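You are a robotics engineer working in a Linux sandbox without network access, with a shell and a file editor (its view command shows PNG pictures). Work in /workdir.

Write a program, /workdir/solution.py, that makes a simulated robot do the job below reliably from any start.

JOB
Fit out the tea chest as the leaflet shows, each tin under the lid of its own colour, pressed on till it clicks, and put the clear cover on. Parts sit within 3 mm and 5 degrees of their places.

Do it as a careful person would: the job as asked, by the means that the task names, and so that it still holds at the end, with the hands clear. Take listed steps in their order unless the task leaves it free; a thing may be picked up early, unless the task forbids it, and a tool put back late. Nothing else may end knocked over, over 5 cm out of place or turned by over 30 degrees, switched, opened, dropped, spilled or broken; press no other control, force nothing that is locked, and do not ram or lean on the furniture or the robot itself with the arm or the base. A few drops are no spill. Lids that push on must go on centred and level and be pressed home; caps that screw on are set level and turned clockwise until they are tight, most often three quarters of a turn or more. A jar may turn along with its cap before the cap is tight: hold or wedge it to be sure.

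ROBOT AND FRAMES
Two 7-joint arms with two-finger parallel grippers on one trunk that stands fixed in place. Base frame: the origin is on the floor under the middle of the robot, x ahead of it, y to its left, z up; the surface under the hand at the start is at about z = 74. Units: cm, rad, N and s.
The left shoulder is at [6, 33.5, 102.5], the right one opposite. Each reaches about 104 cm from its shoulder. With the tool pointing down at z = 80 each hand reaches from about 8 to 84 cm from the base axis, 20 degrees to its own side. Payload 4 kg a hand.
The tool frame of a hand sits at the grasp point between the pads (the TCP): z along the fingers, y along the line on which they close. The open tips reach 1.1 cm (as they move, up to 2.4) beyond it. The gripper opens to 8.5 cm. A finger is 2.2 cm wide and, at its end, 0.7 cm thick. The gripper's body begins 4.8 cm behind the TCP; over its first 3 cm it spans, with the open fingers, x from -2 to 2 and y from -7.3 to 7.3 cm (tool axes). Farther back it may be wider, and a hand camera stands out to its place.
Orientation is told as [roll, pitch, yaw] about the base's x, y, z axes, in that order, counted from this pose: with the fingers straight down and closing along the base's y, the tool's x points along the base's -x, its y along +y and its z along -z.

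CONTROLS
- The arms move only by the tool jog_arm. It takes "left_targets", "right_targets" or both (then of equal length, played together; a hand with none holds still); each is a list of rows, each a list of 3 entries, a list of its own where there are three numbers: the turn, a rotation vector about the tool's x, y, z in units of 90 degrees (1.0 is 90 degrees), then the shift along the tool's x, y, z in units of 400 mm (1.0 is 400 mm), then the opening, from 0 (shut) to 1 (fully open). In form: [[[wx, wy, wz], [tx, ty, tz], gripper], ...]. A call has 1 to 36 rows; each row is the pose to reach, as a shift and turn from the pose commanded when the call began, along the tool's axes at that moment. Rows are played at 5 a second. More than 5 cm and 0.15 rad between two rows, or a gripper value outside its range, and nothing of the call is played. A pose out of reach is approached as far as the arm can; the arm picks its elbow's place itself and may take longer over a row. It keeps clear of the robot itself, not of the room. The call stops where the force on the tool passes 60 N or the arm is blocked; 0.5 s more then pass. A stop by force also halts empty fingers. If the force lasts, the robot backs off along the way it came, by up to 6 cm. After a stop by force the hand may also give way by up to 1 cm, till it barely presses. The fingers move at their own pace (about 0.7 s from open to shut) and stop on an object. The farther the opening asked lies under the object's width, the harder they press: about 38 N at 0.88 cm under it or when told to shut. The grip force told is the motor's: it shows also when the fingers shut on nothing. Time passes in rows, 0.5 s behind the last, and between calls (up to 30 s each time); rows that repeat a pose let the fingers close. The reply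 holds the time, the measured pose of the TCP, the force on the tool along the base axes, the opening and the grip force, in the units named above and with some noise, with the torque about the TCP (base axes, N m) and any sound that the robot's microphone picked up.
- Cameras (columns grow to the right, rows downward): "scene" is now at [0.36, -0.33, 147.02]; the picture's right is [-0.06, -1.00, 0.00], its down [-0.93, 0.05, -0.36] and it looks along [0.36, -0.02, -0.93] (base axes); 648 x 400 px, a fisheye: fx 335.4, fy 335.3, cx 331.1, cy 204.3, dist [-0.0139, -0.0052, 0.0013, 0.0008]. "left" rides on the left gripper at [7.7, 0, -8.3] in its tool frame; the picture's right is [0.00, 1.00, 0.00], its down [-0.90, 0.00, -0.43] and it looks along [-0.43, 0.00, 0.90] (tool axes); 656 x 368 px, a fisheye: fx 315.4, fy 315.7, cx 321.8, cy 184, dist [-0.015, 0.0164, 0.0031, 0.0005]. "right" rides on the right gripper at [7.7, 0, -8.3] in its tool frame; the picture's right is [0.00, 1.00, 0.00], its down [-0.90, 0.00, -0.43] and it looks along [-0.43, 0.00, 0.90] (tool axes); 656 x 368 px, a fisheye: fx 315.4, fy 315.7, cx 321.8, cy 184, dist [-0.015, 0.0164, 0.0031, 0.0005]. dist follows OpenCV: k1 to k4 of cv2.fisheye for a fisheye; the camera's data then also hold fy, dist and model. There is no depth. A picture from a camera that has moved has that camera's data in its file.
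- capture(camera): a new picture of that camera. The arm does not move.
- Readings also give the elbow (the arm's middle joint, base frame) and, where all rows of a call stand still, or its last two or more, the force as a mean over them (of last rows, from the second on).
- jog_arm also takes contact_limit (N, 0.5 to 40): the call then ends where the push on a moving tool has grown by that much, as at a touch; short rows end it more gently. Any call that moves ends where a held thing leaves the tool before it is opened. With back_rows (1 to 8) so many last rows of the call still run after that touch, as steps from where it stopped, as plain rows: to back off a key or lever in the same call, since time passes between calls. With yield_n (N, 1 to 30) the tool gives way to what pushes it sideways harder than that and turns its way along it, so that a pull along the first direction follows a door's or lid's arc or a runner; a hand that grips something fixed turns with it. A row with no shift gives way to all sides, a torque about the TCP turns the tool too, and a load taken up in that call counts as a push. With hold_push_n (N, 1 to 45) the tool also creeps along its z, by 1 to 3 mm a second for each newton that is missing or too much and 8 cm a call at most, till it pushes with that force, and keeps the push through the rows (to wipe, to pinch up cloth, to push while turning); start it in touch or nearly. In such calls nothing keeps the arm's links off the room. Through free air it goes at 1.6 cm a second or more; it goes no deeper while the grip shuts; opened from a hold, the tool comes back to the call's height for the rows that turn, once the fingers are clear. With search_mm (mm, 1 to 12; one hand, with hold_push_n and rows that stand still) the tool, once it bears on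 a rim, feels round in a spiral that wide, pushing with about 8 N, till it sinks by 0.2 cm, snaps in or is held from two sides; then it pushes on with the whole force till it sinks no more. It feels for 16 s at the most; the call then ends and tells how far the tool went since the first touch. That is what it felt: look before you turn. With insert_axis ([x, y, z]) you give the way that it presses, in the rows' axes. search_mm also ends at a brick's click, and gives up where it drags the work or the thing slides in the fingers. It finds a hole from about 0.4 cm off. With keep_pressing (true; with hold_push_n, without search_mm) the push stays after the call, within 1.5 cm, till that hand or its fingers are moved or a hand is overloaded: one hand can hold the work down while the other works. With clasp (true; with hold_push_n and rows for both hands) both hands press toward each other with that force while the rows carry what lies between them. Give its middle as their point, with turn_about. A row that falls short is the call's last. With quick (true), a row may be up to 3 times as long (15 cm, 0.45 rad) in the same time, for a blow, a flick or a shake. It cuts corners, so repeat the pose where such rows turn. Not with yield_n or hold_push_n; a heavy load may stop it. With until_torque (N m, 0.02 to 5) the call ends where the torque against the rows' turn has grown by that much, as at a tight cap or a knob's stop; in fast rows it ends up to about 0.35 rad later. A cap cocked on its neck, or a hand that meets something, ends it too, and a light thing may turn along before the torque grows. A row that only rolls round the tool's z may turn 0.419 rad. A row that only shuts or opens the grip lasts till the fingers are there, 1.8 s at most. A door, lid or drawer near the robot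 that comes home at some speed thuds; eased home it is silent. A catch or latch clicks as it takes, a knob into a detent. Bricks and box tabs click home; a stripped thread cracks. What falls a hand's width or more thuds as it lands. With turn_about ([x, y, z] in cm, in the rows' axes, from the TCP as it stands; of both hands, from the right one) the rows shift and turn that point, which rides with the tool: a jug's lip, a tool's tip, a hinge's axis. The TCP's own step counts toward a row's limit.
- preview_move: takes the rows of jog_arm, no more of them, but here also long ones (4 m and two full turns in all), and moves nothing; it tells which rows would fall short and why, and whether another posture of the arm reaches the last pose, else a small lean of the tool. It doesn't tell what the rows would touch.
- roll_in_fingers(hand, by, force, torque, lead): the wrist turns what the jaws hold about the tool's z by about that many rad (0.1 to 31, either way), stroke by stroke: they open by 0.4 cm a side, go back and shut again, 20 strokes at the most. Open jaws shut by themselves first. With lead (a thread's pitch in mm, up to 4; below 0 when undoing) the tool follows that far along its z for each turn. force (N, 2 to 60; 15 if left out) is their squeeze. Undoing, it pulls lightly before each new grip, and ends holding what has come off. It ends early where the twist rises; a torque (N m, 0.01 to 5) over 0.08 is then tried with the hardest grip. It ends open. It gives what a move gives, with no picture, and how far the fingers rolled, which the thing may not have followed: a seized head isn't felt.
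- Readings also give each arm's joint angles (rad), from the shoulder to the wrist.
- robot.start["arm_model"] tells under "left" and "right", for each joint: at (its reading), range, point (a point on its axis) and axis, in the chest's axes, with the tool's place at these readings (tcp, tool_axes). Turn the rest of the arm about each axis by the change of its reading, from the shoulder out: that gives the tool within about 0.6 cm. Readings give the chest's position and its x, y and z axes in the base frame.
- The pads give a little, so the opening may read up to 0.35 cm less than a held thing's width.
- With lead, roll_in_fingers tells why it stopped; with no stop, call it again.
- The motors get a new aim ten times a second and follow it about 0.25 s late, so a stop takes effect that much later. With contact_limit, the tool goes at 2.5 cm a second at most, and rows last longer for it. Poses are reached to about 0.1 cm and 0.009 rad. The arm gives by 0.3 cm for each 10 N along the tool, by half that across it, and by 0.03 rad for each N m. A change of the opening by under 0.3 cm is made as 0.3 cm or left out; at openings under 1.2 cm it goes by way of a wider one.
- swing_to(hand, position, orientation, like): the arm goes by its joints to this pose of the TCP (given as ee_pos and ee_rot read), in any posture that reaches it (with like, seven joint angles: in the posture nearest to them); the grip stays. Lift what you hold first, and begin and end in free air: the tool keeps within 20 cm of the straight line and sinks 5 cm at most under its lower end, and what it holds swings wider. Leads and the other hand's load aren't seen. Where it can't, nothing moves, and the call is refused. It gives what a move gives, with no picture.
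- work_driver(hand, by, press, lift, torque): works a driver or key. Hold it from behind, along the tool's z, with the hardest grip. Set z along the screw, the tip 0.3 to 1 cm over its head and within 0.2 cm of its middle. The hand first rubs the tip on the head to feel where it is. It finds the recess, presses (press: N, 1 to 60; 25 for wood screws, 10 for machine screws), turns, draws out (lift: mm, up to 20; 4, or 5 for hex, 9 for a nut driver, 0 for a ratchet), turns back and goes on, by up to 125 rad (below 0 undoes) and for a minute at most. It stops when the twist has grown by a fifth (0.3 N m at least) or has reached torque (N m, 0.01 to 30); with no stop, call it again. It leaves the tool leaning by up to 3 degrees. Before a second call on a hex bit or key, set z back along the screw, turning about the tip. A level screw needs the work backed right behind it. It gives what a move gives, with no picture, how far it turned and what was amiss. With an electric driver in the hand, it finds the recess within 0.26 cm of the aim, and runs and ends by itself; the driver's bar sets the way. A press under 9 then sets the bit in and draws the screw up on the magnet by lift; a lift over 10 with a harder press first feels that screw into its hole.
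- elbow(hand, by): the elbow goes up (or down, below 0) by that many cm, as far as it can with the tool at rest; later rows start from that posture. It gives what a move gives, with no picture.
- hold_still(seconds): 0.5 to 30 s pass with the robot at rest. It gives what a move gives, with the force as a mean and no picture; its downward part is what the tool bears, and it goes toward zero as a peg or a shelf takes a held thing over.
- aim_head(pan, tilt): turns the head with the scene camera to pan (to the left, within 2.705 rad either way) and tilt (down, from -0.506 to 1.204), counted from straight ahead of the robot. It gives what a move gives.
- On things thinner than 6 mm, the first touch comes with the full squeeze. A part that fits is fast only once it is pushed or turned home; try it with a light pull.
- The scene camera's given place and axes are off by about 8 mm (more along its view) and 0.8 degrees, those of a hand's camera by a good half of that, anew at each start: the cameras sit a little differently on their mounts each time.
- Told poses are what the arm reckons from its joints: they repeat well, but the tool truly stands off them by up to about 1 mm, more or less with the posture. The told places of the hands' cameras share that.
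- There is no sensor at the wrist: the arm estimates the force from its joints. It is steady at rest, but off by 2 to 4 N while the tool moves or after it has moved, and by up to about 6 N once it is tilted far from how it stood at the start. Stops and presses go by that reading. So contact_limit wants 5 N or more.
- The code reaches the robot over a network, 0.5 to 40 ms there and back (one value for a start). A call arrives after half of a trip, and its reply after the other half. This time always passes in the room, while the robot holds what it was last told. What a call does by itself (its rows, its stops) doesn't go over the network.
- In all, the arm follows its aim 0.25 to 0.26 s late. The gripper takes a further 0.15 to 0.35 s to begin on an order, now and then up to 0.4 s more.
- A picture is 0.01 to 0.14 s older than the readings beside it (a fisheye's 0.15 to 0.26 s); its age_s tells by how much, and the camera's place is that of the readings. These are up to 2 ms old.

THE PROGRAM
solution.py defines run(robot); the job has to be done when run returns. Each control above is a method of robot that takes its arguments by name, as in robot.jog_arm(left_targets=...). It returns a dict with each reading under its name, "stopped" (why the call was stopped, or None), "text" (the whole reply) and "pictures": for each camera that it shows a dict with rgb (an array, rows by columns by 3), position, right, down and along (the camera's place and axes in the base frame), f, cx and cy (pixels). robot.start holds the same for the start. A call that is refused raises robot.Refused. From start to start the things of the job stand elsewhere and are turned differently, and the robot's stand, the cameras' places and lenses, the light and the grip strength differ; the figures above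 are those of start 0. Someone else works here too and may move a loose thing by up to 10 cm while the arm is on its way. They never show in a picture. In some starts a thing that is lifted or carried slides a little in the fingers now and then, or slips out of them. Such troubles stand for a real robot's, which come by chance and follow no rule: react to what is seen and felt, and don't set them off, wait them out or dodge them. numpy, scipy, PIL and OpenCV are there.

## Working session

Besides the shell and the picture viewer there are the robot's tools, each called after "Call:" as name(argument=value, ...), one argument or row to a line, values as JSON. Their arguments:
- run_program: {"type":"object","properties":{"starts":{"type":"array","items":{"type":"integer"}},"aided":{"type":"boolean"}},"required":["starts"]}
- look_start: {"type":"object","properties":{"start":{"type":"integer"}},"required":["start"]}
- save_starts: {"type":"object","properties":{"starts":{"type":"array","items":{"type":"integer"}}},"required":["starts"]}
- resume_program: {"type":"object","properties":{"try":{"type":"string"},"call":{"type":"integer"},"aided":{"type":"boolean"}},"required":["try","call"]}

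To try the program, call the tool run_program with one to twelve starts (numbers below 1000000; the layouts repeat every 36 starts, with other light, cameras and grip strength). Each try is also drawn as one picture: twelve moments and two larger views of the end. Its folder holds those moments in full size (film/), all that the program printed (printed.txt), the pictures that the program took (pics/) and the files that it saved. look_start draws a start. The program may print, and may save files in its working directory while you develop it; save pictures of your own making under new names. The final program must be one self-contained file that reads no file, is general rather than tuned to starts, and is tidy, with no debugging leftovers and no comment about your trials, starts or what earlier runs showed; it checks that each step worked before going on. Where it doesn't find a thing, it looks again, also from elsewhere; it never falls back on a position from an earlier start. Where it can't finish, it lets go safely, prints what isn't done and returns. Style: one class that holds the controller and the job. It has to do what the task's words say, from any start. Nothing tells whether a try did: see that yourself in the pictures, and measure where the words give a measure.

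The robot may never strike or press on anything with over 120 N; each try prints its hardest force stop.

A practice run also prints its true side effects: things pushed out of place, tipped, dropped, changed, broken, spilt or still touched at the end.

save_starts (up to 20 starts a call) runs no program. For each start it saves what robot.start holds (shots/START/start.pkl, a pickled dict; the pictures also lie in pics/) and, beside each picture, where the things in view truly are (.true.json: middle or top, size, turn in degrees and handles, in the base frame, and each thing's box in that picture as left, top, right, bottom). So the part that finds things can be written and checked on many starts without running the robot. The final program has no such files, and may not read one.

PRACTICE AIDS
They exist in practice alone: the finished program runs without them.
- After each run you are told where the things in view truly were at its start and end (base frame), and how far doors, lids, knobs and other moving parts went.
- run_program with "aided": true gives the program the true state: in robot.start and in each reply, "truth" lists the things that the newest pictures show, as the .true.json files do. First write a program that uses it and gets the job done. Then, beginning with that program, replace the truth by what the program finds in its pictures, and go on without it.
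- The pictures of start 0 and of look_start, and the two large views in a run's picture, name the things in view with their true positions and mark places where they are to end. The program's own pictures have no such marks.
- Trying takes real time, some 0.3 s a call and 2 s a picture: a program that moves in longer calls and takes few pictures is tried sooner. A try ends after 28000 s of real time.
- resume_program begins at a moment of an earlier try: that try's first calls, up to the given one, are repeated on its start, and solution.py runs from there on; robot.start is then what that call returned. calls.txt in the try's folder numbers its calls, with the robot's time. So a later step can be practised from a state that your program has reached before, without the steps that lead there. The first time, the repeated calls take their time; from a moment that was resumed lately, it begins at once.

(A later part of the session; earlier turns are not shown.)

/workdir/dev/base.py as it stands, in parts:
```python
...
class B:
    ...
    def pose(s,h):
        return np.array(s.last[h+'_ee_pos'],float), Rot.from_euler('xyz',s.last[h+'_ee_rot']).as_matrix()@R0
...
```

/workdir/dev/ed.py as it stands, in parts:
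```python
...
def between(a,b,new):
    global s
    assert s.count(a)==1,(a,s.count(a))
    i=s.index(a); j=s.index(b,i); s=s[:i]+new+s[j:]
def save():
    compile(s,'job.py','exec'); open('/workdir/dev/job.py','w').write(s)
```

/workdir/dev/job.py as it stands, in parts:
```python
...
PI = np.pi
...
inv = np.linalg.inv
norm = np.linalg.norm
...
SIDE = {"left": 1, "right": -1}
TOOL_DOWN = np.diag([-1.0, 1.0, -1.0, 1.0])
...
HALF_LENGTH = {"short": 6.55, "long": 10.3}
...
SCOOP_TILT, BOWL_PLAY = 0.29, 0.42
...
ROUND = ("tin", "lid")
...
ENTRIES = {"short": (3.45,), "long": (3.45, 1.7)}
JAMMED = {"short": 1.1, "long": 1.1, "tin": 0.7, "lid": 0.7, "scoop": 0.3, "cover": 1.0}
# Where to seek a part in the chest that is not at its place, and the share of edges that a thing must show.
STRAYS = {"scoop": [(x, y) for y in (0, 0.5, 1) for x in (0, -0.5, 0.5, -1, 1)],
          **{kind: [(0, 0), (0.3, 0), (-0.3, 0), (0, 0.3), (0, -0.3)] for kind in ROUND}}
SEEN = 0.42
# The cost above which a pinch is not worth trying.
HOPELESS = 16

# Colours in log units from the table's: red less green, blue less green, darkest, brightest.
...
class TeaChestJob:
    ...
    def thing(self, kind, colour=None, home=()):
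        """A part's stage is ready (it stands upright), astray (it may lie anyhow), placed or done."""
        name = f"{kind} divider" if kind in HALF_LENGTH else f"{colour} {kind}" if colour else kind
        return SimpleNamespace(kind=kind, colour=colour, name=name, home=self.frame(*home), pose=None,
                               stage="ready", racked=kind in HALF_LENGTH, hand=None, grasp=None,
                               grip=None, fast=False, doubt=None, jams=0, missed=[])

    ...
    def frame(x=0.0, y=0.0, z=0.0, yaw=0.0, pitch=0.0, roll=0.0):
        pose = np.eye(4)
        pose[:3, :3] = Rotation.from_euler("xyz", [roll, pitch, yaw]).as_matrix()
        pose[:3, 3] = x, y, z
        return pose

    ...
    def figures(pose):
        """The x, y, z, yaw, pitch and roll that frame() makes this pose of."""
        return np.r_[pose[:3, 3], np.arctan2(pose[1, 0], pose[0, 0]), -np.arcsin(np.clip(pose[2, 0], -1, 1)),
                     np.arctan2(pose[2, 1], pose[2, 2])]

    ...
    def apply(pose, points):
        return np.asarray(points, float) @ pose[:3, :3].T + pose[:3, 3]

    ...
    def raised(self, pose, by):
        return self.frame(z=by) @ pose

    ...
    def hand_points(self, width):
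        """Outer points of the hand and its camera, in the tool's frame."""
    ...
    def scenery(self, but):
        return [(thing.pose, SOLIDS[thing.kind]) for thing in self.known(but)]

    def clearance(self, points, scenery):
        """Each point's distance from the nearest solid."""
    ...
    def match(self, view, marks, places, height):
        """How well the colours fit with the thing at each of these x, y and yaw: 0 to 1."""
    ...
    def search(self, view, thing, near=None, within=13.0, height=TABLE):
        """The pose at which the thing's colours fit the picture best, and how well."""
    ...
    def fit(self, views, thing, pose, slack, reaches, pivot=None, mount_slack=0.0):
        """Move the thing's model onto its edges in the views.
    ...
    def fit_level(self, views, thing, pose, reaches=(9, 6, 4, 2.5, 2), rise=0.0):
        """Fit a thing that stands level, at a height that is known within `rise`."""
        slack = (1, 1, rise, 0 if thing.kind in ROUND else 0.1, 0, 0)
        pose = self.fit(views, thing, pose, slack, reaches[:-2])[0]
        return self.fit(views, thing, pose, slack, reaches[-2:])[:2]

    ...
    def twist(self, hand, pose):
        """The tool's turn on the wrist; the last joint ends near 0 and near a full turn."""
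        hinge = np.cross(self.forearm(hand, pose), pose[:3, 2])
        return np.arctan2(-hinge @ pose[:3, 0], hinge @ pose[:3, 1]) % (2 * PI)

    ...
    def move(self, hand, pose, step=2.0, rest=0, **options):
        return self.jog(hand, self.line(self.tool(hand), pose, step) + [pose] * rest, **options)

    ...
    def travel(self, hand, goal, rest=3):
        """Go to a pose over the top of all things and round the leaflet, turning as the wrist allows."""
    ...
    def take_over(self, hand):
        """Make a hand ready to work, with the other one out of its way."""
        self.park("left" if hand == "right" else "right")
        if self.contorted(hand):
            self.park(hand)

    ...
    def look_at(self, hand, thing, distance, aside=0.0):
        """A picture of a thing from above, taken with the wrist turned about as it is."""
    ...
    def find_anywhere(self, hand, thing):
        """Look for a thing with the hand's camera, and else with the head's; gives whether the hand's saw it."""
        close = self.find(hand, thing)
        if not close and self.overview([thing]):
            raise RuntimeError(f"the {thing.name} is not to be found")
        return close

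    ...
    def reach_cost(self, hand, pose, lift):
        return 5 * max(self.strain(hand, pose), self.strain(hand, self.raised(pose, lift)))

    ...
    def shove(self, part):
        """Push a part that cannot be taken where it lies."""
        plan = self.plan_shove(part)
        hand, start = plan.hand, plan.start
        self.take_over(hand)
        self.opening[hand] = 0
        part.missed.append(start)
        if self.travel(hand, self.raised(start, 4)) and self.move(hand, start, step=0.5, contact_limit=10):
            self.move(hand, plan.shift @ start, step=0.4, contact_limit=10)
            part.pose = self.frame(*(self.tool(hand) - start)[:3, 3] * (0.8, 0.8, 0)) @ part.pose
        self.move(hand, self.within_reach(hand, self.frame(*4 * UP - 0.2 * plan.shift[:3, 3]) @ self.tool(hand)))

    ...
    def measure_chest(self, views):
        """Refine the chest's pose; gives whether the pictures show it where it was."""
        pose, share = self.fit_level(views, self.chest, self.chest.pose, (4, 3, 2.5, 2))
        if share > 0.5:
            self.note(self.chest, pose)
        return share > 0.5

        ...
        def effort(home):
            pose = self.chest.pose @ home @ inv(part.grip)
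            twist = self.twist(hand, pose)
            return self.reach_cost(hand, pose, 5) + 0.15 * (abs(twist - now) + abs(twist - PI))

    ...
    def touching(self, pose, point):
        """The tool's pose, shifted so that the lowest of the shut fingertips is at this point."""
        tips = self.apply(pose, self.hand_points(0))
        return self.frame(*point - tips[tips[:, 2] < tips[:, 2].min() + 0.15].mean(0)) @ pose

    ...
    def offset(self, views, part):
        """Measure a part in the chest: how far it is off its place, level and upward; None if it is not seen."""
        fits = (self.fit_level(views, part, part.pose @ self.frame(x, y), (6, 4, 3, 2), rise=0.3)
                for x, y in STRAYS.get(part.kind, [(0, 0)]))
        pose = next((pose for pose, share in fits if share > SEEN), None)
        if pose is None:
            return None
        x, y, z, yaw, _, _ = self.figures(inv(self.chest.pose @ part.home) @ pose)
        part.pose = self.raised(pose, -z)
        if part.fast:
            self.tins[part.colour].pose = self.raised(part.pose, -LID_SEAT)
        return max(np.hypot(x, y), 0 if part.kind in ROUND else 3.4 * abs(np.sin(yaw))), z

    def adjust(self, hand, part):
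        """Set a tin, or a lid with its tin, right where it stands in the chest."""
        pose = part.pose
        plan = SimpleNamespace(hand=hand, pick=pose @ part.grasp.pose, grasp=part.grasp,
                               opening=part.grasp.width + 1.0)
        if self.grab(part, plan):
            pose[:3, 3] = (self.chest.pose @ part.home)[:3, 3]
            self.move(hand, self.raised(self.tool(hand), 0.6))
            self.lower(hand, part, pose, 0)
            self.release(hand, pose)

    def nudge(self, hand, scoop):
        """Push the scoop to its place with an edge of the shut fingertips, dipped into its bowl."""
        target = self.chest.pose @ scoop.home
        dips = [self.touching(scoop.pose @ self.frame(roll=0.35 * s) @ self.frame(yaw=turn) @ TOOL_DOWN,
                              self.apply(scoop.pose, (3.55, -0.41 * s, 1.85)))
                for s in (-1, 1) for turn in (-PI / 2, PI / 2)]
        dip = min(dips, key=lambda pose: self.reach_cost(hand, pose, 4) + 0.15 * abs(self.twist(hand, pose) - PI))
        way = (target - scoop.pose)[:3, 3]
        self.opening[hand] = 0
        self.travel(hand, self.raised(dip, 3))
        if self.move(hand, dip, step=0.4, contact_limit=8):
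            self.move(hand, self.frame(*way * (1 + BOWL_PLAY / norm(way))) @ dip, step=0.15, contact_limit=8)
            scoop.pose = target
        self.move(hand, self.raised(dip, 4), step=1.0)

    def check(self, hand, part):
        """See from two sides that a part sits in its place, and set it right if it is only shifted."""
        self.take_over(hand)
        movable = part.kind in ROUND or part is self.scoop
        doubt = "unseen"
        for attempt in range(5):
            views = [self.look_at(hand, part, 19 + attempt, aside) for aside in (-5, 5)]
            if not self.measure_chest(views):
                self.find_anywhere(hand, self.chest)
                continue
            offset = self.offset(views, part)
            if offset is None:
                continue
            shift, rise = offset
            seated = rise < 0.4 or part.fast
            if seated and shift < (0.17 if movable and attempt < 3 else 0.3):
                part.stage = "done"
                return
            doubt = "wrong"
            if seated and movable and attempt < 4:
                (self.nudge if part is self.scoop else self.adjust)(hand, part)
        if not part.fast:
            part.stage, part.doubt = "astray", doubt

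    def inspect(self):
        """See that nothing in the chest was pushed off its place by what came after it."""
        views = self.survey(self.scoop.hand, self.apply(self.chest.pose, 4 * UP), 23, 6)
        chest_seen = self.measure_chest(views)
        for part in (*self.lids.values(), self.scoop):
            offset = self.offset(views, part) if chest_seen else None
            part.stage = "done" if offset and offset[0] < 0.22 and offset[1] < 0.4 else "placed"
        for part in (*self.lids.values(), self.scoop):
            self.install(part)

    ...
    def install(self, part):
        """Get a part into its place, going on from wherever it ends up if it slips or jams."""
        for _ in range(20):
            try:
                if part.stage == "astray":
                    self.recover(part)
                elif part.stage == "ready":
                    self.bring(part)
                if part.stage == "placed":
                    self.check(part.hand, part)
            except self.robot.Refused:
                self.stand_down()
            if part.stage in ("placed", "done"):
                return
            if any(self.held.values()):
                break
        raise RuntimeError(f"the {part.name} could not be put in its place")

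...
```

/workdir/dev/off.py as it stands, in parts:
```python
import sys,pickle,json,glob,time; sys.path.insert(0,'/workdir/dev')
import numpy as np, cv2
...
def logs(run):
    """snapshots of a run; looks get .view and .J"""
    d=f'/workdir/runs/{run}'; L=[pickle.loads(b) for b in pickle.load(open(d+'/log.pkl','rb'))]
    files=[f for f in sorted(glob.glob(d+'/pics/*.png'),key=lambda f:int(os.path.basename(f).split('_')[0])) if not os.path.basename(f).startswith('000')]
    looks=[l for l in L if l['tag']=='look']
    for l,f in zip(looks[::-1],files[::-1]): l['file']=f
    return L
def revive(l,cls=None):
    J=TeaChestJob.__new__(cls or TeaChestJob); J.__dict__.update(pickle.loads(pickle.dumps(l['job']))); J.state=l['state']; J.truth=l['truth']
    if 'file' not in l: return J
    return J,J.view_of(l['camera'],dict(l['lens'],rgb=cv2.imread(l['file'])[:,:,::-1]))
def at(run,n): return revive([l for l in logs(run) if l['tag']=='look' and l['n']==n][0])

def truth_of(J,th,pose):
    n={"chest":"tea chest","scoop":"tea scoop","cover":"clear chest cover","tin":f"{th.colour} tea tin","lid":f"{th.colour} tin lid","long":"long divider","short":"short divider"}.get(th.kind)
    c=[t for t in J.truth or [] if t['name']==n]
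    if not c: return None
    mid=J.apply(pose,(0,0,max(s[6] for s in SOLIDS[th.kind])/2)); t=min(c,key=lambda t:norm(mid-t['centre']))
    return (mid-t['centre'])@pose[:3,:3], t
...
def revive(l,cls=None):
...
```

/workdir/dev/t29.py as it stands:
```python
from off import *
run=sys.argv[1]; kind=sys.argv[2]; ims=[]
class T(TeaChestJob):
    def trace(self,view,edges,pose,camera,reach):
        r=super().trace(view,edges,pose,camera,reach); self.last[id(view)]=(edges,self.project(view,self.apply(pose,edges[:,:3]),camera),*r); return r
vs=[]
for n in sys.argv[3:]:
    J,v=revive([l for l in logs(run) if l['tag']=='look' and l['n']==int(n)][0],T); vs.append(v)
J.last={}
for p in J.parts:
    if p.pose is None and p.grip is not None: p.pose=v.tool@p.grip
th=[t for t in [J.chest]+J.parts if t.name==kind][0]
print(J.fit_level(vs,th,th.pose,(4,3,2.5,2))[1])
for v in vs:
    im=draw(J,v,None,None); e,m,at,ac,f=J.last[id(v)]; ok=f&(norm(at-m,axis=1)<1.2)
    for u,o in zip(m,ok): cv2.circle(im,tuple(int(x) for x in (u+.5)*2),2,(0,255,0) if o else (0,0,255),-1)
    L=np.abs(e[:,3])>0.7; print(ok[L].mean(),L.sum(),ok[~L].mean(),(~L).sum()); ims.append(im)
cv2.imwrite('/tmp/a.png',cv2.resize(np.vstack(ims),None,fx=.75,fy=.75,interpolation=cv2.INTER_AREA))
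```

View /tmp/a.png

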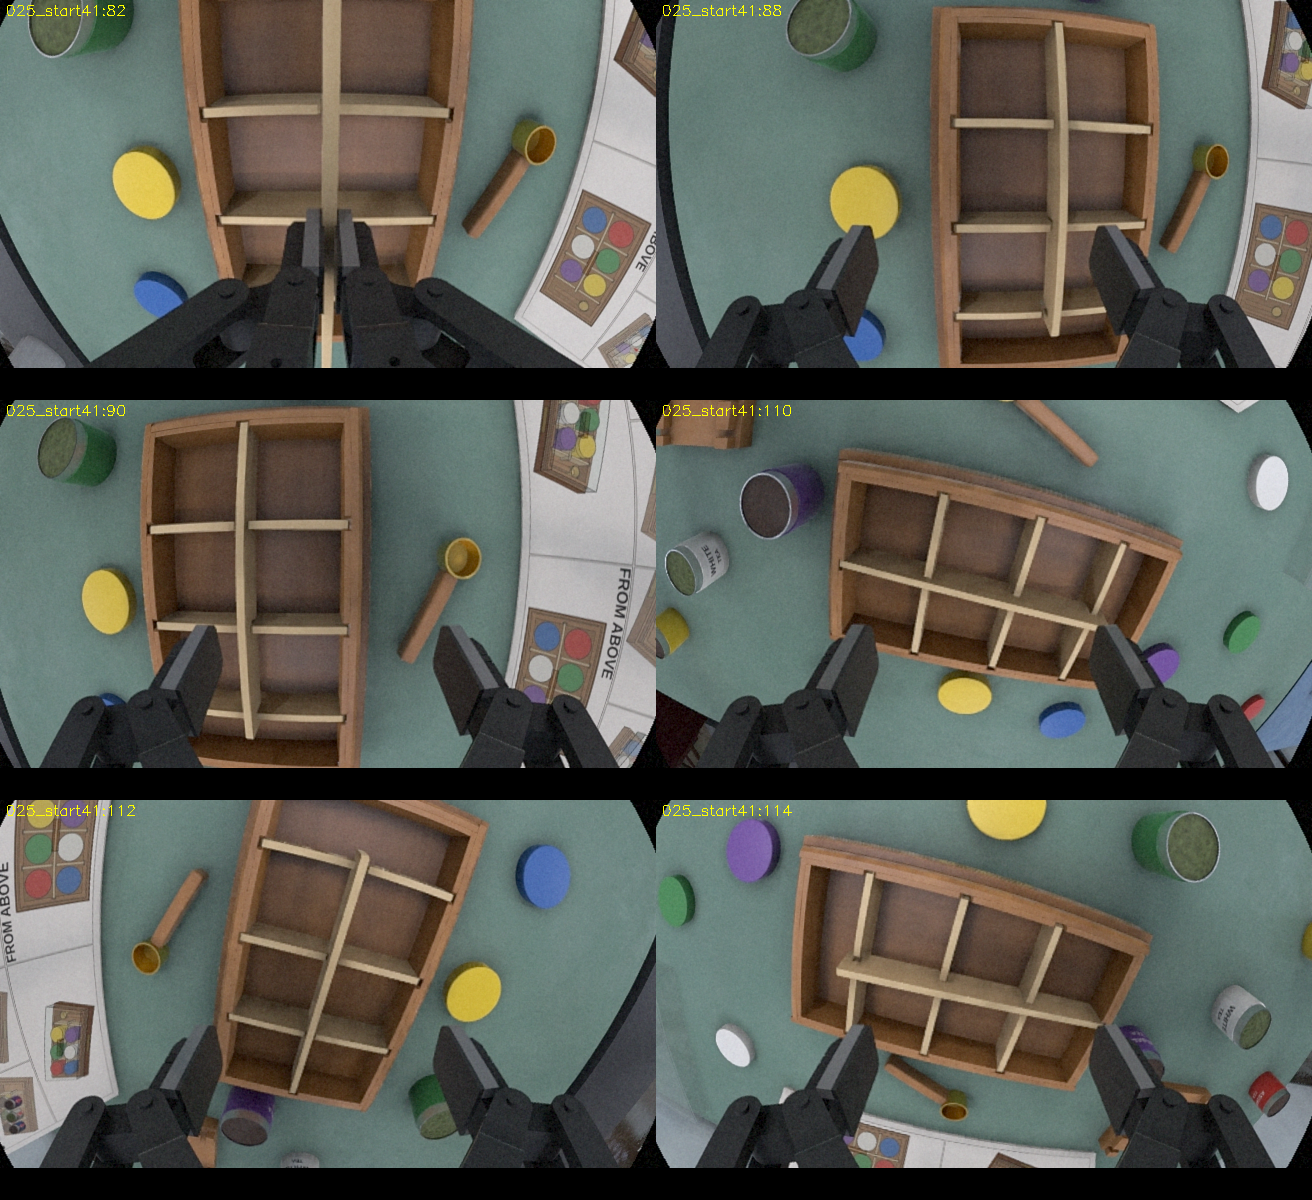

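```bash
cd /workdir; python3 - <<'E'
import glob,re,collections
D=collections.defaultdict(list)
for f in sorted(glob.glob('runs/02[345]*/log.txt')):
    L=open(f).read().split('\n'); cur=''
    z=lambda s: float(re.search(r'[LR] \[([^\]]*)\]',s).group(1).split()[2])
    for i,l in enumerate(L):
        if l.startswith('==='): cur=l[4:].split(' (')[0]
        if 'place>lower' in l and 'divider' in cur:
            prev=[x for x in L[:i] if re.match(r'  \[\d+\] t',x)][-1]
            D[cur].append(round(z(l)-(z(prev)-5.05),2))
for k,v in D.items(): print(k,sorted(v))
E
grep -n "=== scoop" -A 62 runs/025_start18/log.txt | cut -c1-200 | head -75
```

```text
short divider [-0.14, -0.13, -0.13, -0.12, -0.12, -0.11, -0.11, -0.1, -0.1, -0.1, -0.09, -0.09, -0.09, -0.09, -0.09, -0.08, -0.08, -0.08, -0.08, -0.08, -0.08, -0.07, -0.07, -0.07, -0.07, -0.06, -0.06, -0.06, -0.06, -0.06, -0.06, -0.05, -0.05, -0.05, -0.05, -0.05, -0.05, -0.05, -0.04, -0.04, -0.04, -0.04, -0.03, -0.03, -0.02, -0.02, -0.02, -0.02, -0.02, -0.02, -0.02, -0.01, -0.01, -0.01, -0.0, 0.0, 0.0, 0.01, 0.01, 0.01, 0.01, 0.02, 0.02, 0.03, 0.04, 0.04, 0.05, 0.06, 0.07, 0.09, 0.14, 0.16, 0.29, 0.33, 0.36, 0.42]
long divider [-0.13, -0.13, -0.13, -0.11, -0.1, -0.09, -0.07, -0.07, -0.06, -0.05, -0.05, -0.05, -0.04, -0.03, -0.03, -0.03, -0.02, -0.0, 0.02, 0.04, 0.24, 0.29, 0.4, 0.81]
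723:=== scoop (call 339)
724-    plan scoop left cost 9.7 pick (68.25 6.91 77.15 | 102.6 -0.0 0.0)
725-  [340] t618 park>travel 17  R [ 40.9  -50.95  97.15] [0.004, 0.0, 3.138] F[0.7, -0.6, 0.0] w8.51 g0.1
726-  [341] t622 approach>travel 19  L [68.22  6.98 83.58] [-0.004, -0.004, 1.789] F[0.1, -0.1, 0.3] w8.51 g0.1
727-  [342] look left (approach)
728-    search scoop 0.94 (70.20 4.24 74.00 | -76.4 -0.0 0.0) err[-0.1   0.44  0.  ] -1.4deg
729-    fit scoop 0.73 (70.41 3.77 74.00 | -75.7 -0.0 0.0) err[ 0.11 -0.03  0.  ] -0.7deg
730-    fit scoop 0.62 (70.40 3.76 74.00 | -75.7 -0.0 0.0) err[ 0.1  -0.04  0.  ] -0.7deg
731-    plan scoop left cost 4.7 pick (69.46 7.44 77.15 | 104.3 -0.0 0.0)
732-  [343] t625 grab>travel 7  L [69.5   7.4  79.87] [0.002, 0.005, 1.826] F[-1.0, 0.0, 0.5] w2.96 g0.0
733-  [344] t627 grab>move 6 {'contact_limit': 10} L [69.47  7.43 77.06] [0.0, -0.004, 1.817] F[0.5, -1.0, 1.6] w2.96 g0.1
734-  [345] t629 grab>set_opening 2  L [69.45  7.44 77.06] [0.0, -0.004, 1.815] F[0.8, -0.9, 1.3] w1.2 g27.2
735-  [346] t630 pick>move 3  L [69.45  7.42 79.09] [0.0, -0.004, 1.815] F[0.3, 0.0, -0.2] w1.2 g27.2
736-  [347] t634 line_up>travel 19  L [54.96 -8.16 86.17] [0.004, -0.291, -3.14] F[1.1, -0.1, 1.0] w1.2 g27.0
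737-  [348] look left (line_up)
738-    fit scoop 0.86 (57.77 -8.25 82.18 | 0.1 16.6 -0.2) err[ 0.09 -0.05  0.04] 0.1deg truetilt 17
739-    grip scoop True change (0.00 -0.00 0.00 | 0.0 0.0 -0.0)
740-    fit chest 0.96 (57.61 2.01 74.00 | -90.0 -0.0 0.0) err[0.11 0.01 0.  ] -0.0deg
741-    fit chest 0.94 (57.61 2.01 74.00 | -90.0 -0.0 0.0) err[0.11 0.01 0.  ] -0.0deg
742-  [349] t635 lower>move 3  L [54.99 -8.14 84.25] [0.002, -0.291, -3.14] F[0.0, 1.2, 1.4] w1.2 g27.5
743-  [350] t638 place>lower 11 {'contact_limit': 8} L [55.07 -8.08 80.1 ] [-0.005, -0.29, -3.137] F[-0.1, 0.2, 1.5] w1.2 g27.3
744-  [351] t640 release>set_opening 2  L [55.11 -8.04 80.09] [-0.007, -0.29, -3.137] F[-0.1, 1.5, 1.7] w1.6 g0.1
745-  [352] t641 release>move 3  L [55.11 -8.12 83.63] [-0.005, -0.29, -3.136] F[0.4, 0.1, -0.7] w1.6 g0.1
746-  [353] t643 look_at>travel 8  L [55.48 -3.03 84.87] [0.002, 0.297, -3.138] F[0.1, -0.4, 0.6] w8.51 g0.1
747-  [354] look left (look_at)
748-  [355] t645 look_at>travel 6  L [ 55.45 -13.08  84.86] [0.0, 0.304, -3.137] F[0.9, -0.3, -0.3] w8.51 g0.0
749-  [356] look left (look_at)
750-    fit chest 0.73 (57.61 1.99 74.00 | -90.1 -0.0 0.0) err[ 0.11 -0.01  0.  ] -0.1deg shift (0.00 0.00 0.00 | 0.0 -0.0 0.0)
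751-    fit chest 0.67 (57.60 1.98 74.00 | -90.1 -0.0 0.0) err[ 0.1  -0.02  0.  ] -0.1deg shift (0.00 0.00 0.00 | 0.0 -0.0 0.0)
752-    fit scoop 0.88 (57.69 -7.98 74.81 | -1.7 -0.0 0.0) err[ 0.09 -0.08  0.11] 0.3deg shift (0.00 0.00 0.00 | 0.0 -0.0 0.0)
753-    fit scoop 0.90 (57.69 -7.98 74.81 | -1.7 -0.0 0.0) err[ 0.09 -0.08  0.11] 0.3deg shift (0.00 0.00 0.00 | 0.0 -0.0 0.0)
754-    offset scoop 0.21,+0.06 (9.96 0.10 0.75 | 88.4 -0.0 0.0)
755-  [357] t650 nudge>travel 20  L [61.31 -7.87 82.22] [0.005, 0.348, 1.541] F[1.2, 0.0, 2.9] w0.0 g21.2
756-  [358] t652 nudge>move 8 {'contact_limit': 8} L [61.23 -7.89 79.24] [-0.005, 0.348, 1.538] F[0.9, -1.0, 1.3] w0.0 g21.4
757-  [359] t653 nudge>move 5 {'contact_limit': 8} L [61.15 -8.04 79.32] [0.002, 0.349, 1.546] F[1.9, 5.2, 2.4] w0.0 g21.7
758-  [360] t655 nudge>move 4  L [61.05 -8.21 83.21] [0.003, 0.356, 1.543] F[1.3, 0.1, -0.1] w0.0 g21.1
759-  [361] t656 look_at>travel 6  L [62.75 -6.43 85.84] [-0.005, 0.297, 1.534] F[0.6, -0.4, 1.5] w8.51 g0.0
760-  [362] look left (look_at)
761-  [363] t658 look_at>travel 6  L [52.74 -6.03 85.91] [0.004, 0.305, 1.536] F[0.1, -1.2, 0.7] w8.51 g0.1
762-  [364] look left (look_at)
763-    fit chest 0.99 (57.57 1.86 74.00 | -90.3 -0.0 0.0) err[ 0.07 -0.04  0.  ] -0.3deg shift (0.00 0.00 0.00 | 0.0 -0.0 0.0)
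764-    fit chest 0.99 (57.57 1.86 74.00 | -90.3 -0.0 0.0) err[ 0.07 -0.04  0.  ] -0.3deg shift (0.00 0.00 0.00 | 0.0 -0.0 0.0)
765-    fit scoop 0.71 (57.62 -8.09 74.70 | -2.2 -0.0 0.0) err[ 0.12  0.01 -0.  ] -0.2deg shift (0.00 0.00 0.00 | 0.0 -0.0 0.0)
766-    fit scoop 0.85 (57.62 -8.10 74.70 | -2.0 -0.0 0.0) err[ 0.12  0.   -0.  ] -0.0deg shift (0.00 0.00 0.00 | 0.0 -0.0 0.0)
767-    offset scoop 0.22,-0.05 (9.96 0.10 0.75 | 88.3 -0.0 0.0)
768-  [365] t661 nudge>travel 8  L [61.16 -7.99 82.31] [0.002, 0.346, 1.539] F[2.2, -0.3, 1.5] w0.0 g23.4
769-  [366] t663 nudge>move 8 {'contact_limit': 8} L [61.25 -8.06 79.24] [-0.005, 0.354, 1.536] F[1.3, -0.5, 1.9] w0.0 g23.1
770-  [367] t664 nudge>move 5 {'contact_limit': 8} L [61.06 -8.18 79.28] [-0.002, 0.34, 1.538] F[3.9, 5.4, 1.8] w0.0 g23.1
771-  [368] t666 nudge>move 4  L [60.92 -8.34 83.22] [0.0, 0.354, 1.532] F[1.1, -0.9, 1.2] w0.0 g23.6
772-  [369] t668 look_at>travel 6  L [62.71 -6.68 86.84] [0.0, 0.302, 1.525] F[0.8, -0.9, 1.1] w8.48 g0.1
773-  [370] look left (look_at)
774-  [371] t669 look_at>travel 6  L [52.76 -6.27 86.86] [0.0, 0.302, 1.525] F[2.0, 0.1, 1.7] w8.48 g0.1
775-  [372] look left (look_at)
776-    fit chest 0.99 (57.57 1.78 74.00 | -90.5 -0.0 0.0) err[ 0.07 -0.02  0.  ] -0.5deg shift (0.00 0.00 0.00 | 0.0 -0.0 0.0)
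777-    fit chest 0.99 (57.57 1.78 74.00 | -90.5 -0.0 0.0) err[ 0.07 -0.02  0.  ] -0.5deg shift (0.00 0.00 0.00 | 0.0 -0.0 0.0)
778-    fit scoop 0.73 (57.58 -8.17 74.75 | -2.4 -0.0 0.0) err[0.18 0.03 0.05] -0.4deg shift (0.00 0.00 0.00 | 0.0 -0.0 0.0)
779-    fit scoop 0.88 (57.58 -8.18 74.76 | -2.3 -0.0 0.0) err[0.18 0.02 0.06] -0.3deg shift (0.00 0.00 0.00 | 0.0 -0.0 0.0)
780-    offset scoop 0.21,+0.01 (9.96 0.10 0.75 | 88.3 -0.0 0.0)
781-  [373] t672 nudge>travel 8  L [61.09 -8.09 82.27] [0.0, 0.352, 1.536] F[1.9, -0.4, 2.4] w0.0 g23.2
782-  [374] t674 nudge>move 8 {'contact_limit': 8} L [61.08 -8.08 79.18] [0.001, 0.344, 1.536] F[0.3, -0.2, 2.4] w0.0 g23.2
783-  [375] t675 nudge>move 5 {'contact_limit': 8} L [61.08 -8.32 79.3 ] [0.002, 0.347, 1.531] F[2.1, 5.9, 0.9] w0.0 g23.7
784-  [376] t677 nudge>move 4  L [60.96 -8.44 83.35] [0.0, 0.352, 1.527] F[0.5, -0.4, -0.8] w0.0 g24.4
785-  [377] t680 look_at>travel 6  L [62.6  -6.91 87.75] [0.002, 0.302, 1.529] F[0.2, -0.9, 1.8] w8.51 g0.2
--
826:=== scoop (call 388)
827-  [389] t699 look_at>travel 7  L [ 52.69 -10.15  85.  ] [-0.002, 0.152, -1.382] F[-0.2, -0.5, 0.5] w8.51 g0.0
828-  [390] look left (look_at)
829-  [391] t701 look_at>travel 6  L [62.28 -7.03 85.16] [0.002, 0.003, -1.384] F[0.7, -1.3, 1.1] w8.51 g0.0
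830-  [392] look left (look_at)
831-    fit chest 0.97 (57.57 1.66 74.00 | -90.9 -0.0 0.0) err[0.17 0.06 0.  ] 0.1deg shift (0.00 0.00 0.00 | 0.0 -0.0 0.0)
832-    fit chest 0.96 (57.57 1.65 74.00 | -90.9 -0.0 0.0) err[0.17 0.05 0.  ] 0.1deg shift (0.00 0.00 0.00 | 0.0 -0.0 0.0)
833-    fit scoop 0.86 (57.51 -8.31 74.70 | -2.2 -0.0 0.0) err[ 0.21 -0.01 -0.  ] -0.2deg shift (0.00 0.00 0.00 | 0.0 -0.0 0.0)
834-    fit scoop 0.88 (57.52 -8.32 74.69 | -2.2 -0.0 0.0) err[ 0.22 -0.02 -0.01] -0.2deg shift (0.00 0.00 0.00 | 0.0 -0.0 0.0)
835-    offset scoop 0.21,-0.06 (9.97 0.11 0.75 | 88.7 -0.0 0.0)
836-  [393] t706 nudge>travel 23  L [61.29 -8.11 84.76] [0.148, 0.264, 2.049] F[0.3, -0.5, 0.6] w0.0 g22.8
```

```bash
cd /workdir; python3 - <<'E'
import sys; sys.path.insert(0,'/workdir/dev'); import ed; from ed import *
rep('JAMMED = {"short": 1.1, "long": 1.1,','JAMMED = {"short": 1.1, "long": 0.6,')
rep("""          **{kind: [(0, 0), (0.3, 0), (-0.3, 0), (0, 0.3), (0, -0.3)] for kind in ROUND}}""",
"""          **{kind: [(0, 0), (0.3, 0), (-0.3, 0), (0, 0.3), (0, -0.3)] for kind in ROUND},
          **{kind: [(0, 0, z + half * abs(pitch), 0, pitch) for z in (0, 1.7)
                    for pitch in (0, 0.1, -0.1, 0.26, -0.26)] for kind, half in HALF_LENGTH.items()}}""")
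rep("""        \"\"\"Fit a thing that stands level, at a height that is known within `rise`.\"\"\"
        slack = (1, 1, rise, 0 if thing.kind in ROUND else 0.1, 0, 0)""",
"""        \"\"\"Fit a thing that stands level, at a height (of a divider, each end's) that is known within `rise`.\"\"\"
        slack = (1, 1, rise, 0 if thing.kind in ROUND else 0.1, rise / HALF_LENGTH.get(thing.kind, np.inf), 0)""")
between("        fits = (self.fit_level(views, part, part.pose @ self.frame(x, y)","        if part.fast:\n            self.tins",
"""        pose, share = max((self.fit_level(views, part, part.pose @ self.frame(*stray), (6, 4, 3, 2), rise=0.3)
                           for stray in STRAYS.get(part.kind, [()])), key=lambda fit: fit[1])
        if share < SEEN:
            return None
        x, y, z, yaw, pitch, _ = self.figures(inv(self.chest.pose @ part.home) @ pose)
        part.pose = self.raised(pose, -z) if z < SEATED else pose
""")
rep("""            seated = rise < 0.4 or part.fast
""","""            seated = rise < SEATED or part.fast
            if not seated and part.kind in HALF_LENGTH:
                part.stage = "ready"
                return
""")
rep("offset[1] < 0.4 else","offset[1] < SEATED else")
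rep("x, y, z, yaw, pitch, _ = self.figures(inv(self.chest.pose @ part.home) @ pose)","x, y, z, yaw, _, _ = self.figures(inv(self.chest.pose @ part.home) @ pose)")
rep("""SEEN = 0.42
""","""SEEN = 0.42
# How high over its place a part may be measured and still count as seated.
SEATED = 0.4
""")
between("""        target = self.chest.pose @ scoop.home
        dips""","""        self.opening[hand] = 0
        self.travel(hand, self.raised(dip, 3))""","""        def effort(pose):
            room = self.clearance(self.apply(push @ pose, self.hand_points(0)), self.scenery(scoop)).min()
            return self.reach_cost(hand, pose, 4) + 0.15 * abs(self.twist(hand, pose) - PI) + 10 * max(0, -room)

        target = self.chest.pose @ scoop.home
        way = (target - scoop.pose)[:3, 3]
        push = self.frame(*way * (1 + BOWL_PLAY / norm(way)))
        dip = min((self.touching(scoop.pose @ self.frame(roll=0.35 * s) @ self.frame(yaw=turn) @ TOOL_DOWN,
                                 self.apply(scoop.pose, (3.55, -0.41 * s, 1.85)))
                   for s in (-1, 1) for turn in (-PI / 2, PI / 2)), key=effort)
""")
rep("self.move(hand, self.frame(*way * (1 + BOWL_PLAY / norm(way))) @ dip, step=0.15, contact_limit=8)","self.move(hand, push @ dip, step=0.15, contact_limit=8)")
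save()
E
cd dev; cat > t34.py <<'E'
# offsets on recorded check views (pairs of look_at)
from off import *
import collections
D=collections.defaultdict(list)
for run in sys.argv[1:]:
    L=logs(run); cur=None
    for k,l in enumerate(L):
        if l['tag']=='install': cur=l['part']
        if l['tag']=='look' and l['who']=='look_at' and L[k-1]['tag']=='look' and L[k-1]['who']=='look_at' and not L[k-1].get('used') and l['n']==L[k-1]['n']+2:
            l['used']=True
            J,v=revive(l); v0=revive(L[k-1])[1]
            ps=[p for p in J.parts if p.stage=='placed' and p.name==cur]
            if not ps: continue
            part=ps[0]
            if not J.measure_chest([v0,v]): print(run,l['n'],'chest unseen'); continue
            t0=time.time(); o=J.offset([v0,v],part); t=truth_of(J,part,part.pose)
            D[part.kind].append((*(o or (np.nan,np.nan)),norm(t[0][:2]) if t else np.nan,time.time()-t0))
            if not o or o[0]>0.3 or abs(o[1])>0.25 or (t and norm(t[0][:2])>0.25): print(run,l['n'],part.name,o and np.array(o),t and t[0],np.degrees(J.figures(part.pose)[4]).round(1))
for k,r in D.items():
    r=np.array(r); print(k,len(r),'mean',np.nanmean(r,0),'max',np.nanmax(r,0),'minrise',np.nanmin(r[:,1]).round(2))
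E
python3 t34.py $(ls ../runs | grep -E "^025|^024_start1")
python3 - <<'E'
from off import *
J,v=at('025_start18',356); s=J.scoop; s.pose=J.chest.pose@J.frame(9.96,0.1,0.75,np.radians(88.4))
way=(J.chest.pose@s.home-s.pose)[:3,3]; push=J.frame(*way*(1+BOWL_PLAY/norm(way)))
for k in (-1,1):
  for turn in (-PI/2,PI/2):
    p=J.touching(s.pose@J.frame(roll=.35*k)@J.frame(yaw=turn)@TOOL_DOWN,J.apply(s.pose,(3.55,-.41*k,1.85)))
    print(k,round(turn,1),p[:3,3],[J.clearance(J.apply(q,J.hand_points(0)),J.scenery(s)).min().round(2) for q in (p,push@p)],J.reach_cost('left',p,4))
E
```

```text
024_start13 92 long divider [0.31 1.43] [-0.09 -0.33  1.48] -0.6
025_start41 90 long divider [0.14 0.87] [-0.04  0.06  0.01] -5.2
025_start41 94 long divider [0.17 0.88] [0.01 0.07 0.02] -5.2
025_start41 98 long divider [0.2 0.8] [ 0.02  0.06 -0.06] -5.1
025_start41 102 long divider [0.14 0.89] [-0.04  0.05  0.04] -5.2
025_start41 106 long divider [0.17 0.84] [ 0.01  0.05 -0.02] -5.4
short 39 mean [ 0.06 -0.05  0.08  0.45] max [0.16 0.08 0.22 0.5 ] minrise -0.19
long 17 mean [0.12 0.29 0.09 0.52] max [0.31 1.43 0.35 0.57] minrise -0.14
tin 79 mean [0.1  0.04 0.07 0.18] max [0.25 0.14 0.2  0.2 ] minrise -0.06
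lid 84 mean [0.12 0.04 0.09 0.19] max [0.27 0.2  0.22 0.21] minrise -0.06
scoop 21 mean [0.15 0.   0.12 0.67] max [0.25 0.08 0.23 0.74] minrise -0.08
cover 12 mean [ 0.08 -0.06  0.06  0.04] max [0.13 0.04 0.13 0.04] minrise -0.1
-1 -1.6 [61.27 -7.84 79.25] [np.float64(0.11), np.float64(-0.45)] 0
-1 1.6 [61.27 -7.84 79.25] [np.float64(0.11), np.float64(-0.45)] 0
1 -1.6 [61.25 -8.26 79.25] [np.float64(0.71), np.float64(0.36)] 20.538655923863516
1 1.6 [61.25 -8.26 79.25] [np.float64(0.71), np.float64(0.36)] 20.538655923863516
```

```bash
cd /workdir/dev; python3 - <<'E'
from off import *
J,v=at('024_start13',92); v0=at('024_start13',90)[1]; p=J.dividers[3]; J.measure_chest([v0,v])
for s in STRAYS['long']:
    pose,share=J.fit_level([v0,v],p,p.pose@J.frame(*s),(6,4,3,2),rise=.3); print(np.array(s),round(share,2),J.figures(inv(J.chest.pose@p.home)@pose))
J,v=at('025_start41',90); v0=at('025_start41',88)[1]; p=J.dividers[3]; J.measure_chest([v0,v])
for s in STRAYS['long']:
    pose,share=J.fit_level([v0,v],p,p.pose@J.frame(*s),(6,4,3,2),rise=.3); print(np.array(s),round(share,2),J.figures(inv(J.chest.pose@p.home)@pose))
E
python3 t29.py 024_start13 "long divider" 90 92
```

```text
[0. 0. 0. 0. 0.] 0.5 [-0.01  0.05  0.07  0.   -0.   -0.  ]
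[0.   0.   1.03 0.   0.1 ] 0.56 [-0.67  0.06  0.08  0.   -0.    0.  ]
[ 0.    0.    1.03  0.   -0.1 ] 0.5 [ 0.93  0.05  0.08  0.   -0.   -0.  ]
[0.   0.   2.68 0.   0.26] 0.29 [-0.02  0.06  2.01 -0.    0.28 -0.  ]
[ 0.    0.    2.68  0.   -0.26] 0.27 [ 0.37 -0.03  2.49 -0.01 -0.29  0.  ]
[0.  0.  1.7 0.  0. ] 0.58 [-0.1  -0.3   1.43 -0.   -0.01  0.  ]
[0.   0.   2.73 0.   0.1 ] 0.22 [-0.56  0.02  2.59 -0.02  0.07 -0.  ]
[ 0.    0.    2.73  0.   -0.1 ] 0.32 [ 0.45  0.08  2.85  0.   -0.04 -0.  ]
[0.   0.   4.38 0.   0.26] 0.19 [-0.16  0.09  4.45 -0.    0.26 -0.  ]
[ 0.    0.    4.38  0.   -0.26] 0.0 [ 0.07  0.01  4.07 -0.01 -0.23  0.  ]
[0. 0. 0. 0. 0.] 0.38 [ 0.03 -0.02  0.32 -0.01 -0.02  0.  ]
[0.   0.   1.03 0.   0.1 ] 0.62 [-0.58  0.13  0.81  0.01 -0.09  0.  ]
[ 0.    0.    1.03  0.   -0.1 ] 0.99 [ 0.07  0.13  0.87  0.01 -0.09 -0.  ]
[0.   0.   2.68 0.   0.26] 0.35 [0.24 0.01 2.54 0.   0.22 0.  ]
[ 0.    0.    2.68  0.   -0.26] 0.32 [ 0.46  0.06  2.32  0.   -0.28 -0.  ]
[0.  0.  1.7 0.  0. ] 0.62 [-0.58  0.13  0.81  0.01 -0.09  0.  ]
[0.   0.   2.73 0.   0.1 ] 0.35 [-0.23  0.1   2.49  0.01  0.12  0.  ]
[ 0.    0.    2.73  0.   -0.1 ] 0.44 [-0.1  -0.2   2.01  0.01 -0.09 -0.  ]
[0.   0.   4.38 0.   0.26] 0.29 [0.33 0.01 4.05 0.01 0.28 0.  ]
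[ 0.    0.    4.38  0.   -0.26] 0.31 [-0.04 -0.03  4.38 -0.01 -0.26  0.  ]
1.0
1.0 76 1.0 8
1.0 76 1.0 8
```

View /tmp/a.png

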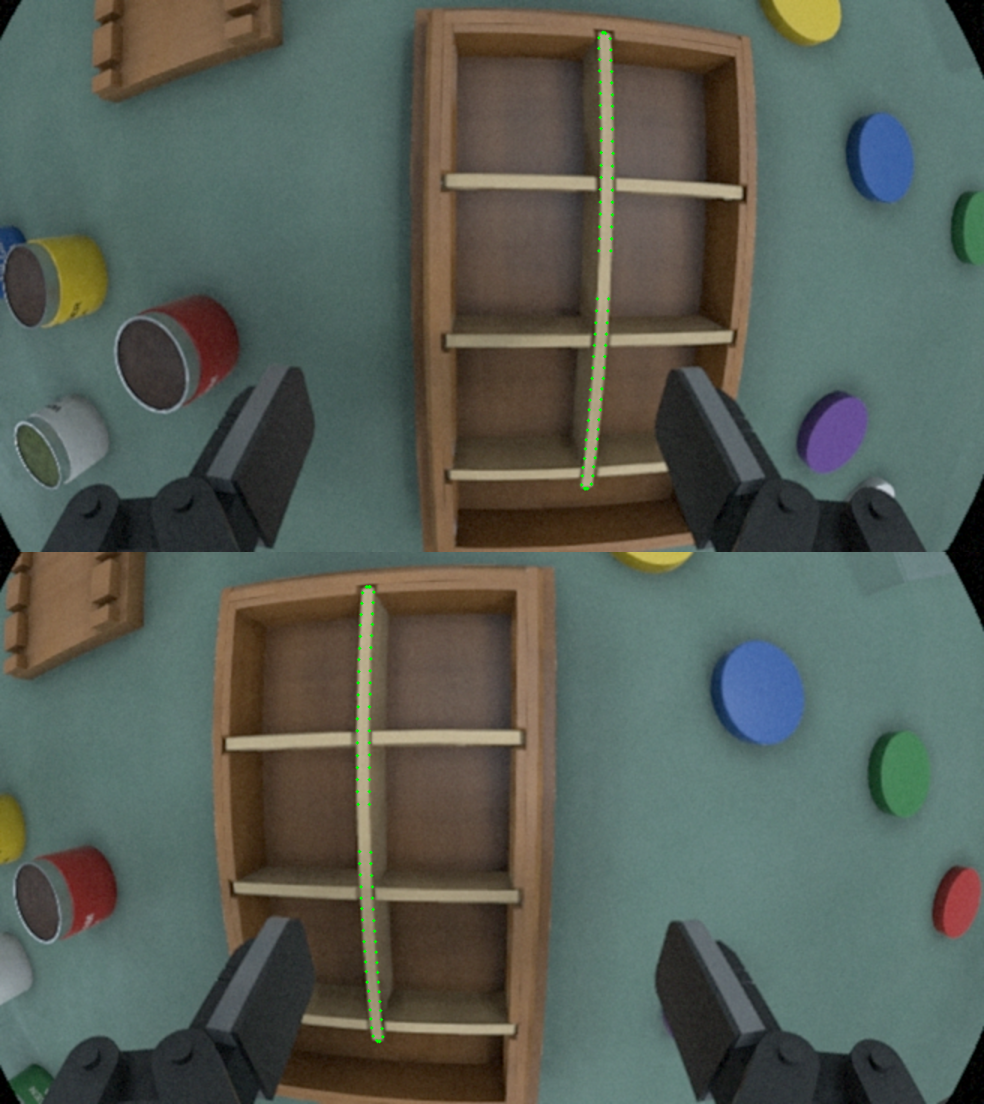

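```bash
cd /workdir; python3 - <<'E'
import sys; sys.path.insert(0,'/workdir/dev'); import ed; from ed import *
rep(""" for kind in ROUND},
          **{kind: [(0, 0, z + half * abs(pitch), 0, pitch) for z in (0, 1.7)
                    for pitch in (0, 0.1, -0.1, 0.26, -0.26)] for kind, half in HALF_LENGTH.items()}}""",""" for kind in ROUND}}""")
rep("""        \"\"\"Fit a thing that stands level, at a height (of a divider, each end's) that is known within `rise`.\"\"\"
        slack = (1, 1, rise, 0 if thing.kind in ROUND else 0.1, rise / HALF_LENGTH.get(thing.kind, np.inf), 0)""",
"""        \"\"\"Fit a thing that stands level, at a height that is known within `rise`.\"\"\"
        slack = (1, 1, rise, 0 if thing.kind in ROUND else 0.1, 0, 0)""")
rep("part.pose = self.raised(pose, -z) if z < SEATED else pose","part.pose = self.raised(pose, -z)")
between("    def adjust(self, hand, part):","        pose = part.pose\n        plan = Simple",'''    def find_caught(self, views, divider):
        """Measure a divider that is over its place but has caught on an edge; gives whether it is so."""
        home, half = self.chest.pose @ divider.home, HALF_LENGTH[divider.kind]
        guesses = [home @ self.frame(z=z + half * abs(pitch), pitch=pitch)
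                   for z in (0, 1.7) for pitch in (0, 0.1, -0.1, 0.26, -0.26)]
        pose, share, _ = max((self.fit(views, divider, guess, (0.5, 0.2, 0.3, 0.02, 0.03, 0), (6, 4, 3, 2))
                              for guess in guesses), key=lambda fit: fit[1])
        if share > 0.6:
            divider.pose = pose
        return share > 0.6

    def adjust(self, part):
        """Set a tin, or a lid with its tin, right where it stands in the chest."""
''')
rep("""        pose = part.pose
        plan = SimpleNamespace(hand=hand,""","""        hand, pose = part.hand, part.pose
        plan = SimpleNamespace(hand=hand,""")
between("    def nudge(self, hand, scoop):","    def inspect(",'''    def nudge(self, scoop):
        """Push the scoop to its place with an edge of the shut fingertips, dipped into its bowl."""
        def effort(hand, pose):
            room = self.clearance(self.apply(push @ pose, self.hand_points(0)), self.scenery(scoop)).min()
            return (self.reach_cost(hand, pose, 4) + 0.15 * abs(self.twist(hand, pose) - PI)
                    + 10 * max(0, -room) + 0.5 * (hand != scoop.hand))

        target = self.chest.pose @ scoop.home
        way = (target - scoop.pose)[:3, 3]
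        push = self.frame(*way * (1 + BOWL_PLAY / norm(way)))
        dips = [self.touching(scoop.pose @ self.frame(roll=0.35 * s) @ self.frame(yaw=turn) @ TOOL_DOWN,
                              self.apply(scoop.pose, (3.55, -0.41 * s, 1.85)))
                for s in (-1, 1) for turn in (-PI / 2, PI / 2)]
        hand, dip = min(itertools.product(SIDE, dips), key=lambda option: effort(*option))
        self.take_over(hand)
        scoop.hand, self.opening[hand] = hand, 0
        self.travel(hand, self.raised(dip, 3))
        if self.move(hand, dip, step=0.4, contact_limit=8):
            self.move(hand, push @ dip, step=0.15, contact_limit=8)
            scoop.pose = target
        self.move(hand, self.raised(dip, 4), step=1.0)

    def check(self, part):
        """See from two sides that a part sits in its place, and set it right if it is only shifted."""
        self.take_over(part.hand)
        movable = part.kind in ROUND or part is self.scoop
        doubt = "unseen"
        for attempt in range(5):
            views = [self.look_at(part.hand, part, 19 + attempt, aside) for aside in (-5, 5)]
            if not self.measure_chest(views):
                self.find_anywhere(part.hand, self.chest)
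                continue
            offset = self.offset(views, part)
            if offset is None:
                continue
            shift, rise = offset
            seated = rise < SEATED or part.fast
            if seated and shift < (0.17 if movable and attempt < 3 else 0.3):
                part.stage = "done"
                return
            doubt = "wrong"
            if seated and movable and attempt < 4:
                (self.nudge if part is self.scoop else self.adjust)(part)
        if part.kind in HALF_LENGTH and self.find_caught(views, part):
            part.stage = "ready"
        elif not part.fast:
            part.stage, part.doubt = "astray", doubt

''')
rep("self.check(part.hand, part)","self.check(part)")
save()
E
cd dev; python3 - <<'E'
from off import *
for run,a,b in (('025_start41',104,106),('025_start41',88,90),('024_start13',90,92)):
    J,v=at(run,b); v0=at(run,a)[1]; p=J.dividers[3]; J.measure_chest([v0,v]); print(J.find_caught([v0,v],p),J.figures(inv(J.chest.pose@p.home)@p.pose))
E
cd ..; python3 dev/mk.py dbg resume=025_start41:88 only=long; cat dev/mk.py
```

```text
True [ 0.12  0.14  0.82  0.01 -0.09  0.  ]
True [ 0.07  0.13  0.87  0.01 -0.09 -0.  ]
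True [-0.17  0.05  0.08  0.   -0.    0.  ]
ok 1903
#!/usr/bin/env python3
# mk.py clean | dbg [only=a,b] [resume=RUN:CALL]
import sys,pickle,base64
src=open('/workdir/dev/job.py').read()
if sys.argv[1]!='clean':
    hook=open('/workdir/dev/hook.py').read()
    for a in sys.argv[2:]:
        k,v=a.split('=')
        if k=='only': hook=hook.replace('ONLY = None',f'ONLY = {v.split(",")!r}')
        if k=='resume':
            run,n=v.split(':')
            L=[b for b in pickle.load(open(f'/workdir/runs/{run}/log.pkl','rb')) if (d:=pickle.loads(b))['tag'] and d['n']==int(n)]
            hook=hook.replace('RESUME = None',f'RESUME = {base64.b64encode(L[0]).decode()!r}')
        if k=='extra': hook+=open(v).read()
    src+=hook
open('/workdir/solution.py','w').write(src)
compile(src,'solution.py','exec'); print('ok',len(src.split('\n')))
```

Call:
resume_program(
  try="025_start41",
  call=88,
  aided=true,
)

```text
start 41: the program ran to its end; ended at 1109 s after 409 calls; force stops 0; side effects: none; picture: runs/026_start41/film.png
truly, at the start (base frame, cm): tea chest middle [57.5, 2.0, 76.1], turned -90.0 degrees; short divider middle [66.0, 32.0, 77.5], turned -90.0 degrees; short divider middle [69.0, 32.0, 77.5], turned -90.0 degrees; short divider middle [72.0, 32.0, 77.5], turned -90.0 degrees; long divider middle [75.0, 32.0, 77.5], turned -90.0 degrees; red tea tin middle [62.7, 51.5, 76.6], turned 27.0 degrees; green tea tin middle [42.2, 14.6, 76.6], turned -139.0 degrees; yellow tea tin middle [40.7, 42.4, 76.6], turned -76.0 degrees; blue tea tin middle [84.8, 38.9, 76.6], turned 132.0 degrees; white tea tin middle [53.2, 31.8, 76.6], turned 19.0 degrees; purple tea tin middle [61.2, 20.3, 76.6], turned -81.0 degrees; tea scoop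 middle [70.8, 2.3, 75.1], turned -26.0 degrees; clear chest cover middle [80.0, -40.4, 77.0], turned -2.0 degrees; red tin lid middle [45.0, -46.5, 74.6], turned -10.0 degrees; green tin lid middle [57.9, -29.5, 74.6], turned 41.0 degrees; yellow tin lid middle [44.1, 1.9, 74.6], turned -87.0 degrees
truly, at the end (base frame, cm): tea chest middle [39.0, 54.6, 76.1], turned 9.0 degrees; short divider middle [33.5, 53.8, 76.4], turned -81.0 degrees; short divider middle [40.0, 54.7, 76.4], turned -81.0 degrees; short divider middle [46.4, 55.7, 76.4], turned -81.0 degrees; long divider middle [36.0, -30.1, 75.7], turned -60.0 degrees; red tea tin middle [62.7, 51.5, 76.6], turned 27.0 degrees; green tea tin middle [42.2, 14.6, 76.6], turned -139.0 degrees; yellow tea tin middle [41.0, 42.3, 76.6], turned 8.0 degrees; blue tea tin middle [84.8, 38.9, 76.6], turned 132.0 degrees; white tea tin middle [53.2, 31.8, 76.6], turned 19.0 degrees; purple tea tin middle [61.2, 20.3, 76.6], turned -81.0 degrees; tea scoop middle [70.8, 2.3, 75.1], turned -26.0 degrees; clear chest cover middle [80.0, -40.4, 77.0], turned -2.0 degrees; red tin lid middle [45.0, -46.5, 74.6], turned -10.0 degrees; green tin lid middle [57.9, -29.5, 74.6], turned 41.0 degrees; yellow tin lid middle [44.1, 1.9, 74.6], turned -87.0 degrees
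Stopped: the long divider could not be put in its place
Not done: long divider, red tin, green tin, yellow tin, blue tin, white tin, purple tin, red lid, green lid, yellow lid, blue lid, white lid, purple lid, scoop, cover
calls 497 cpu 113 robot time 1109.1
```

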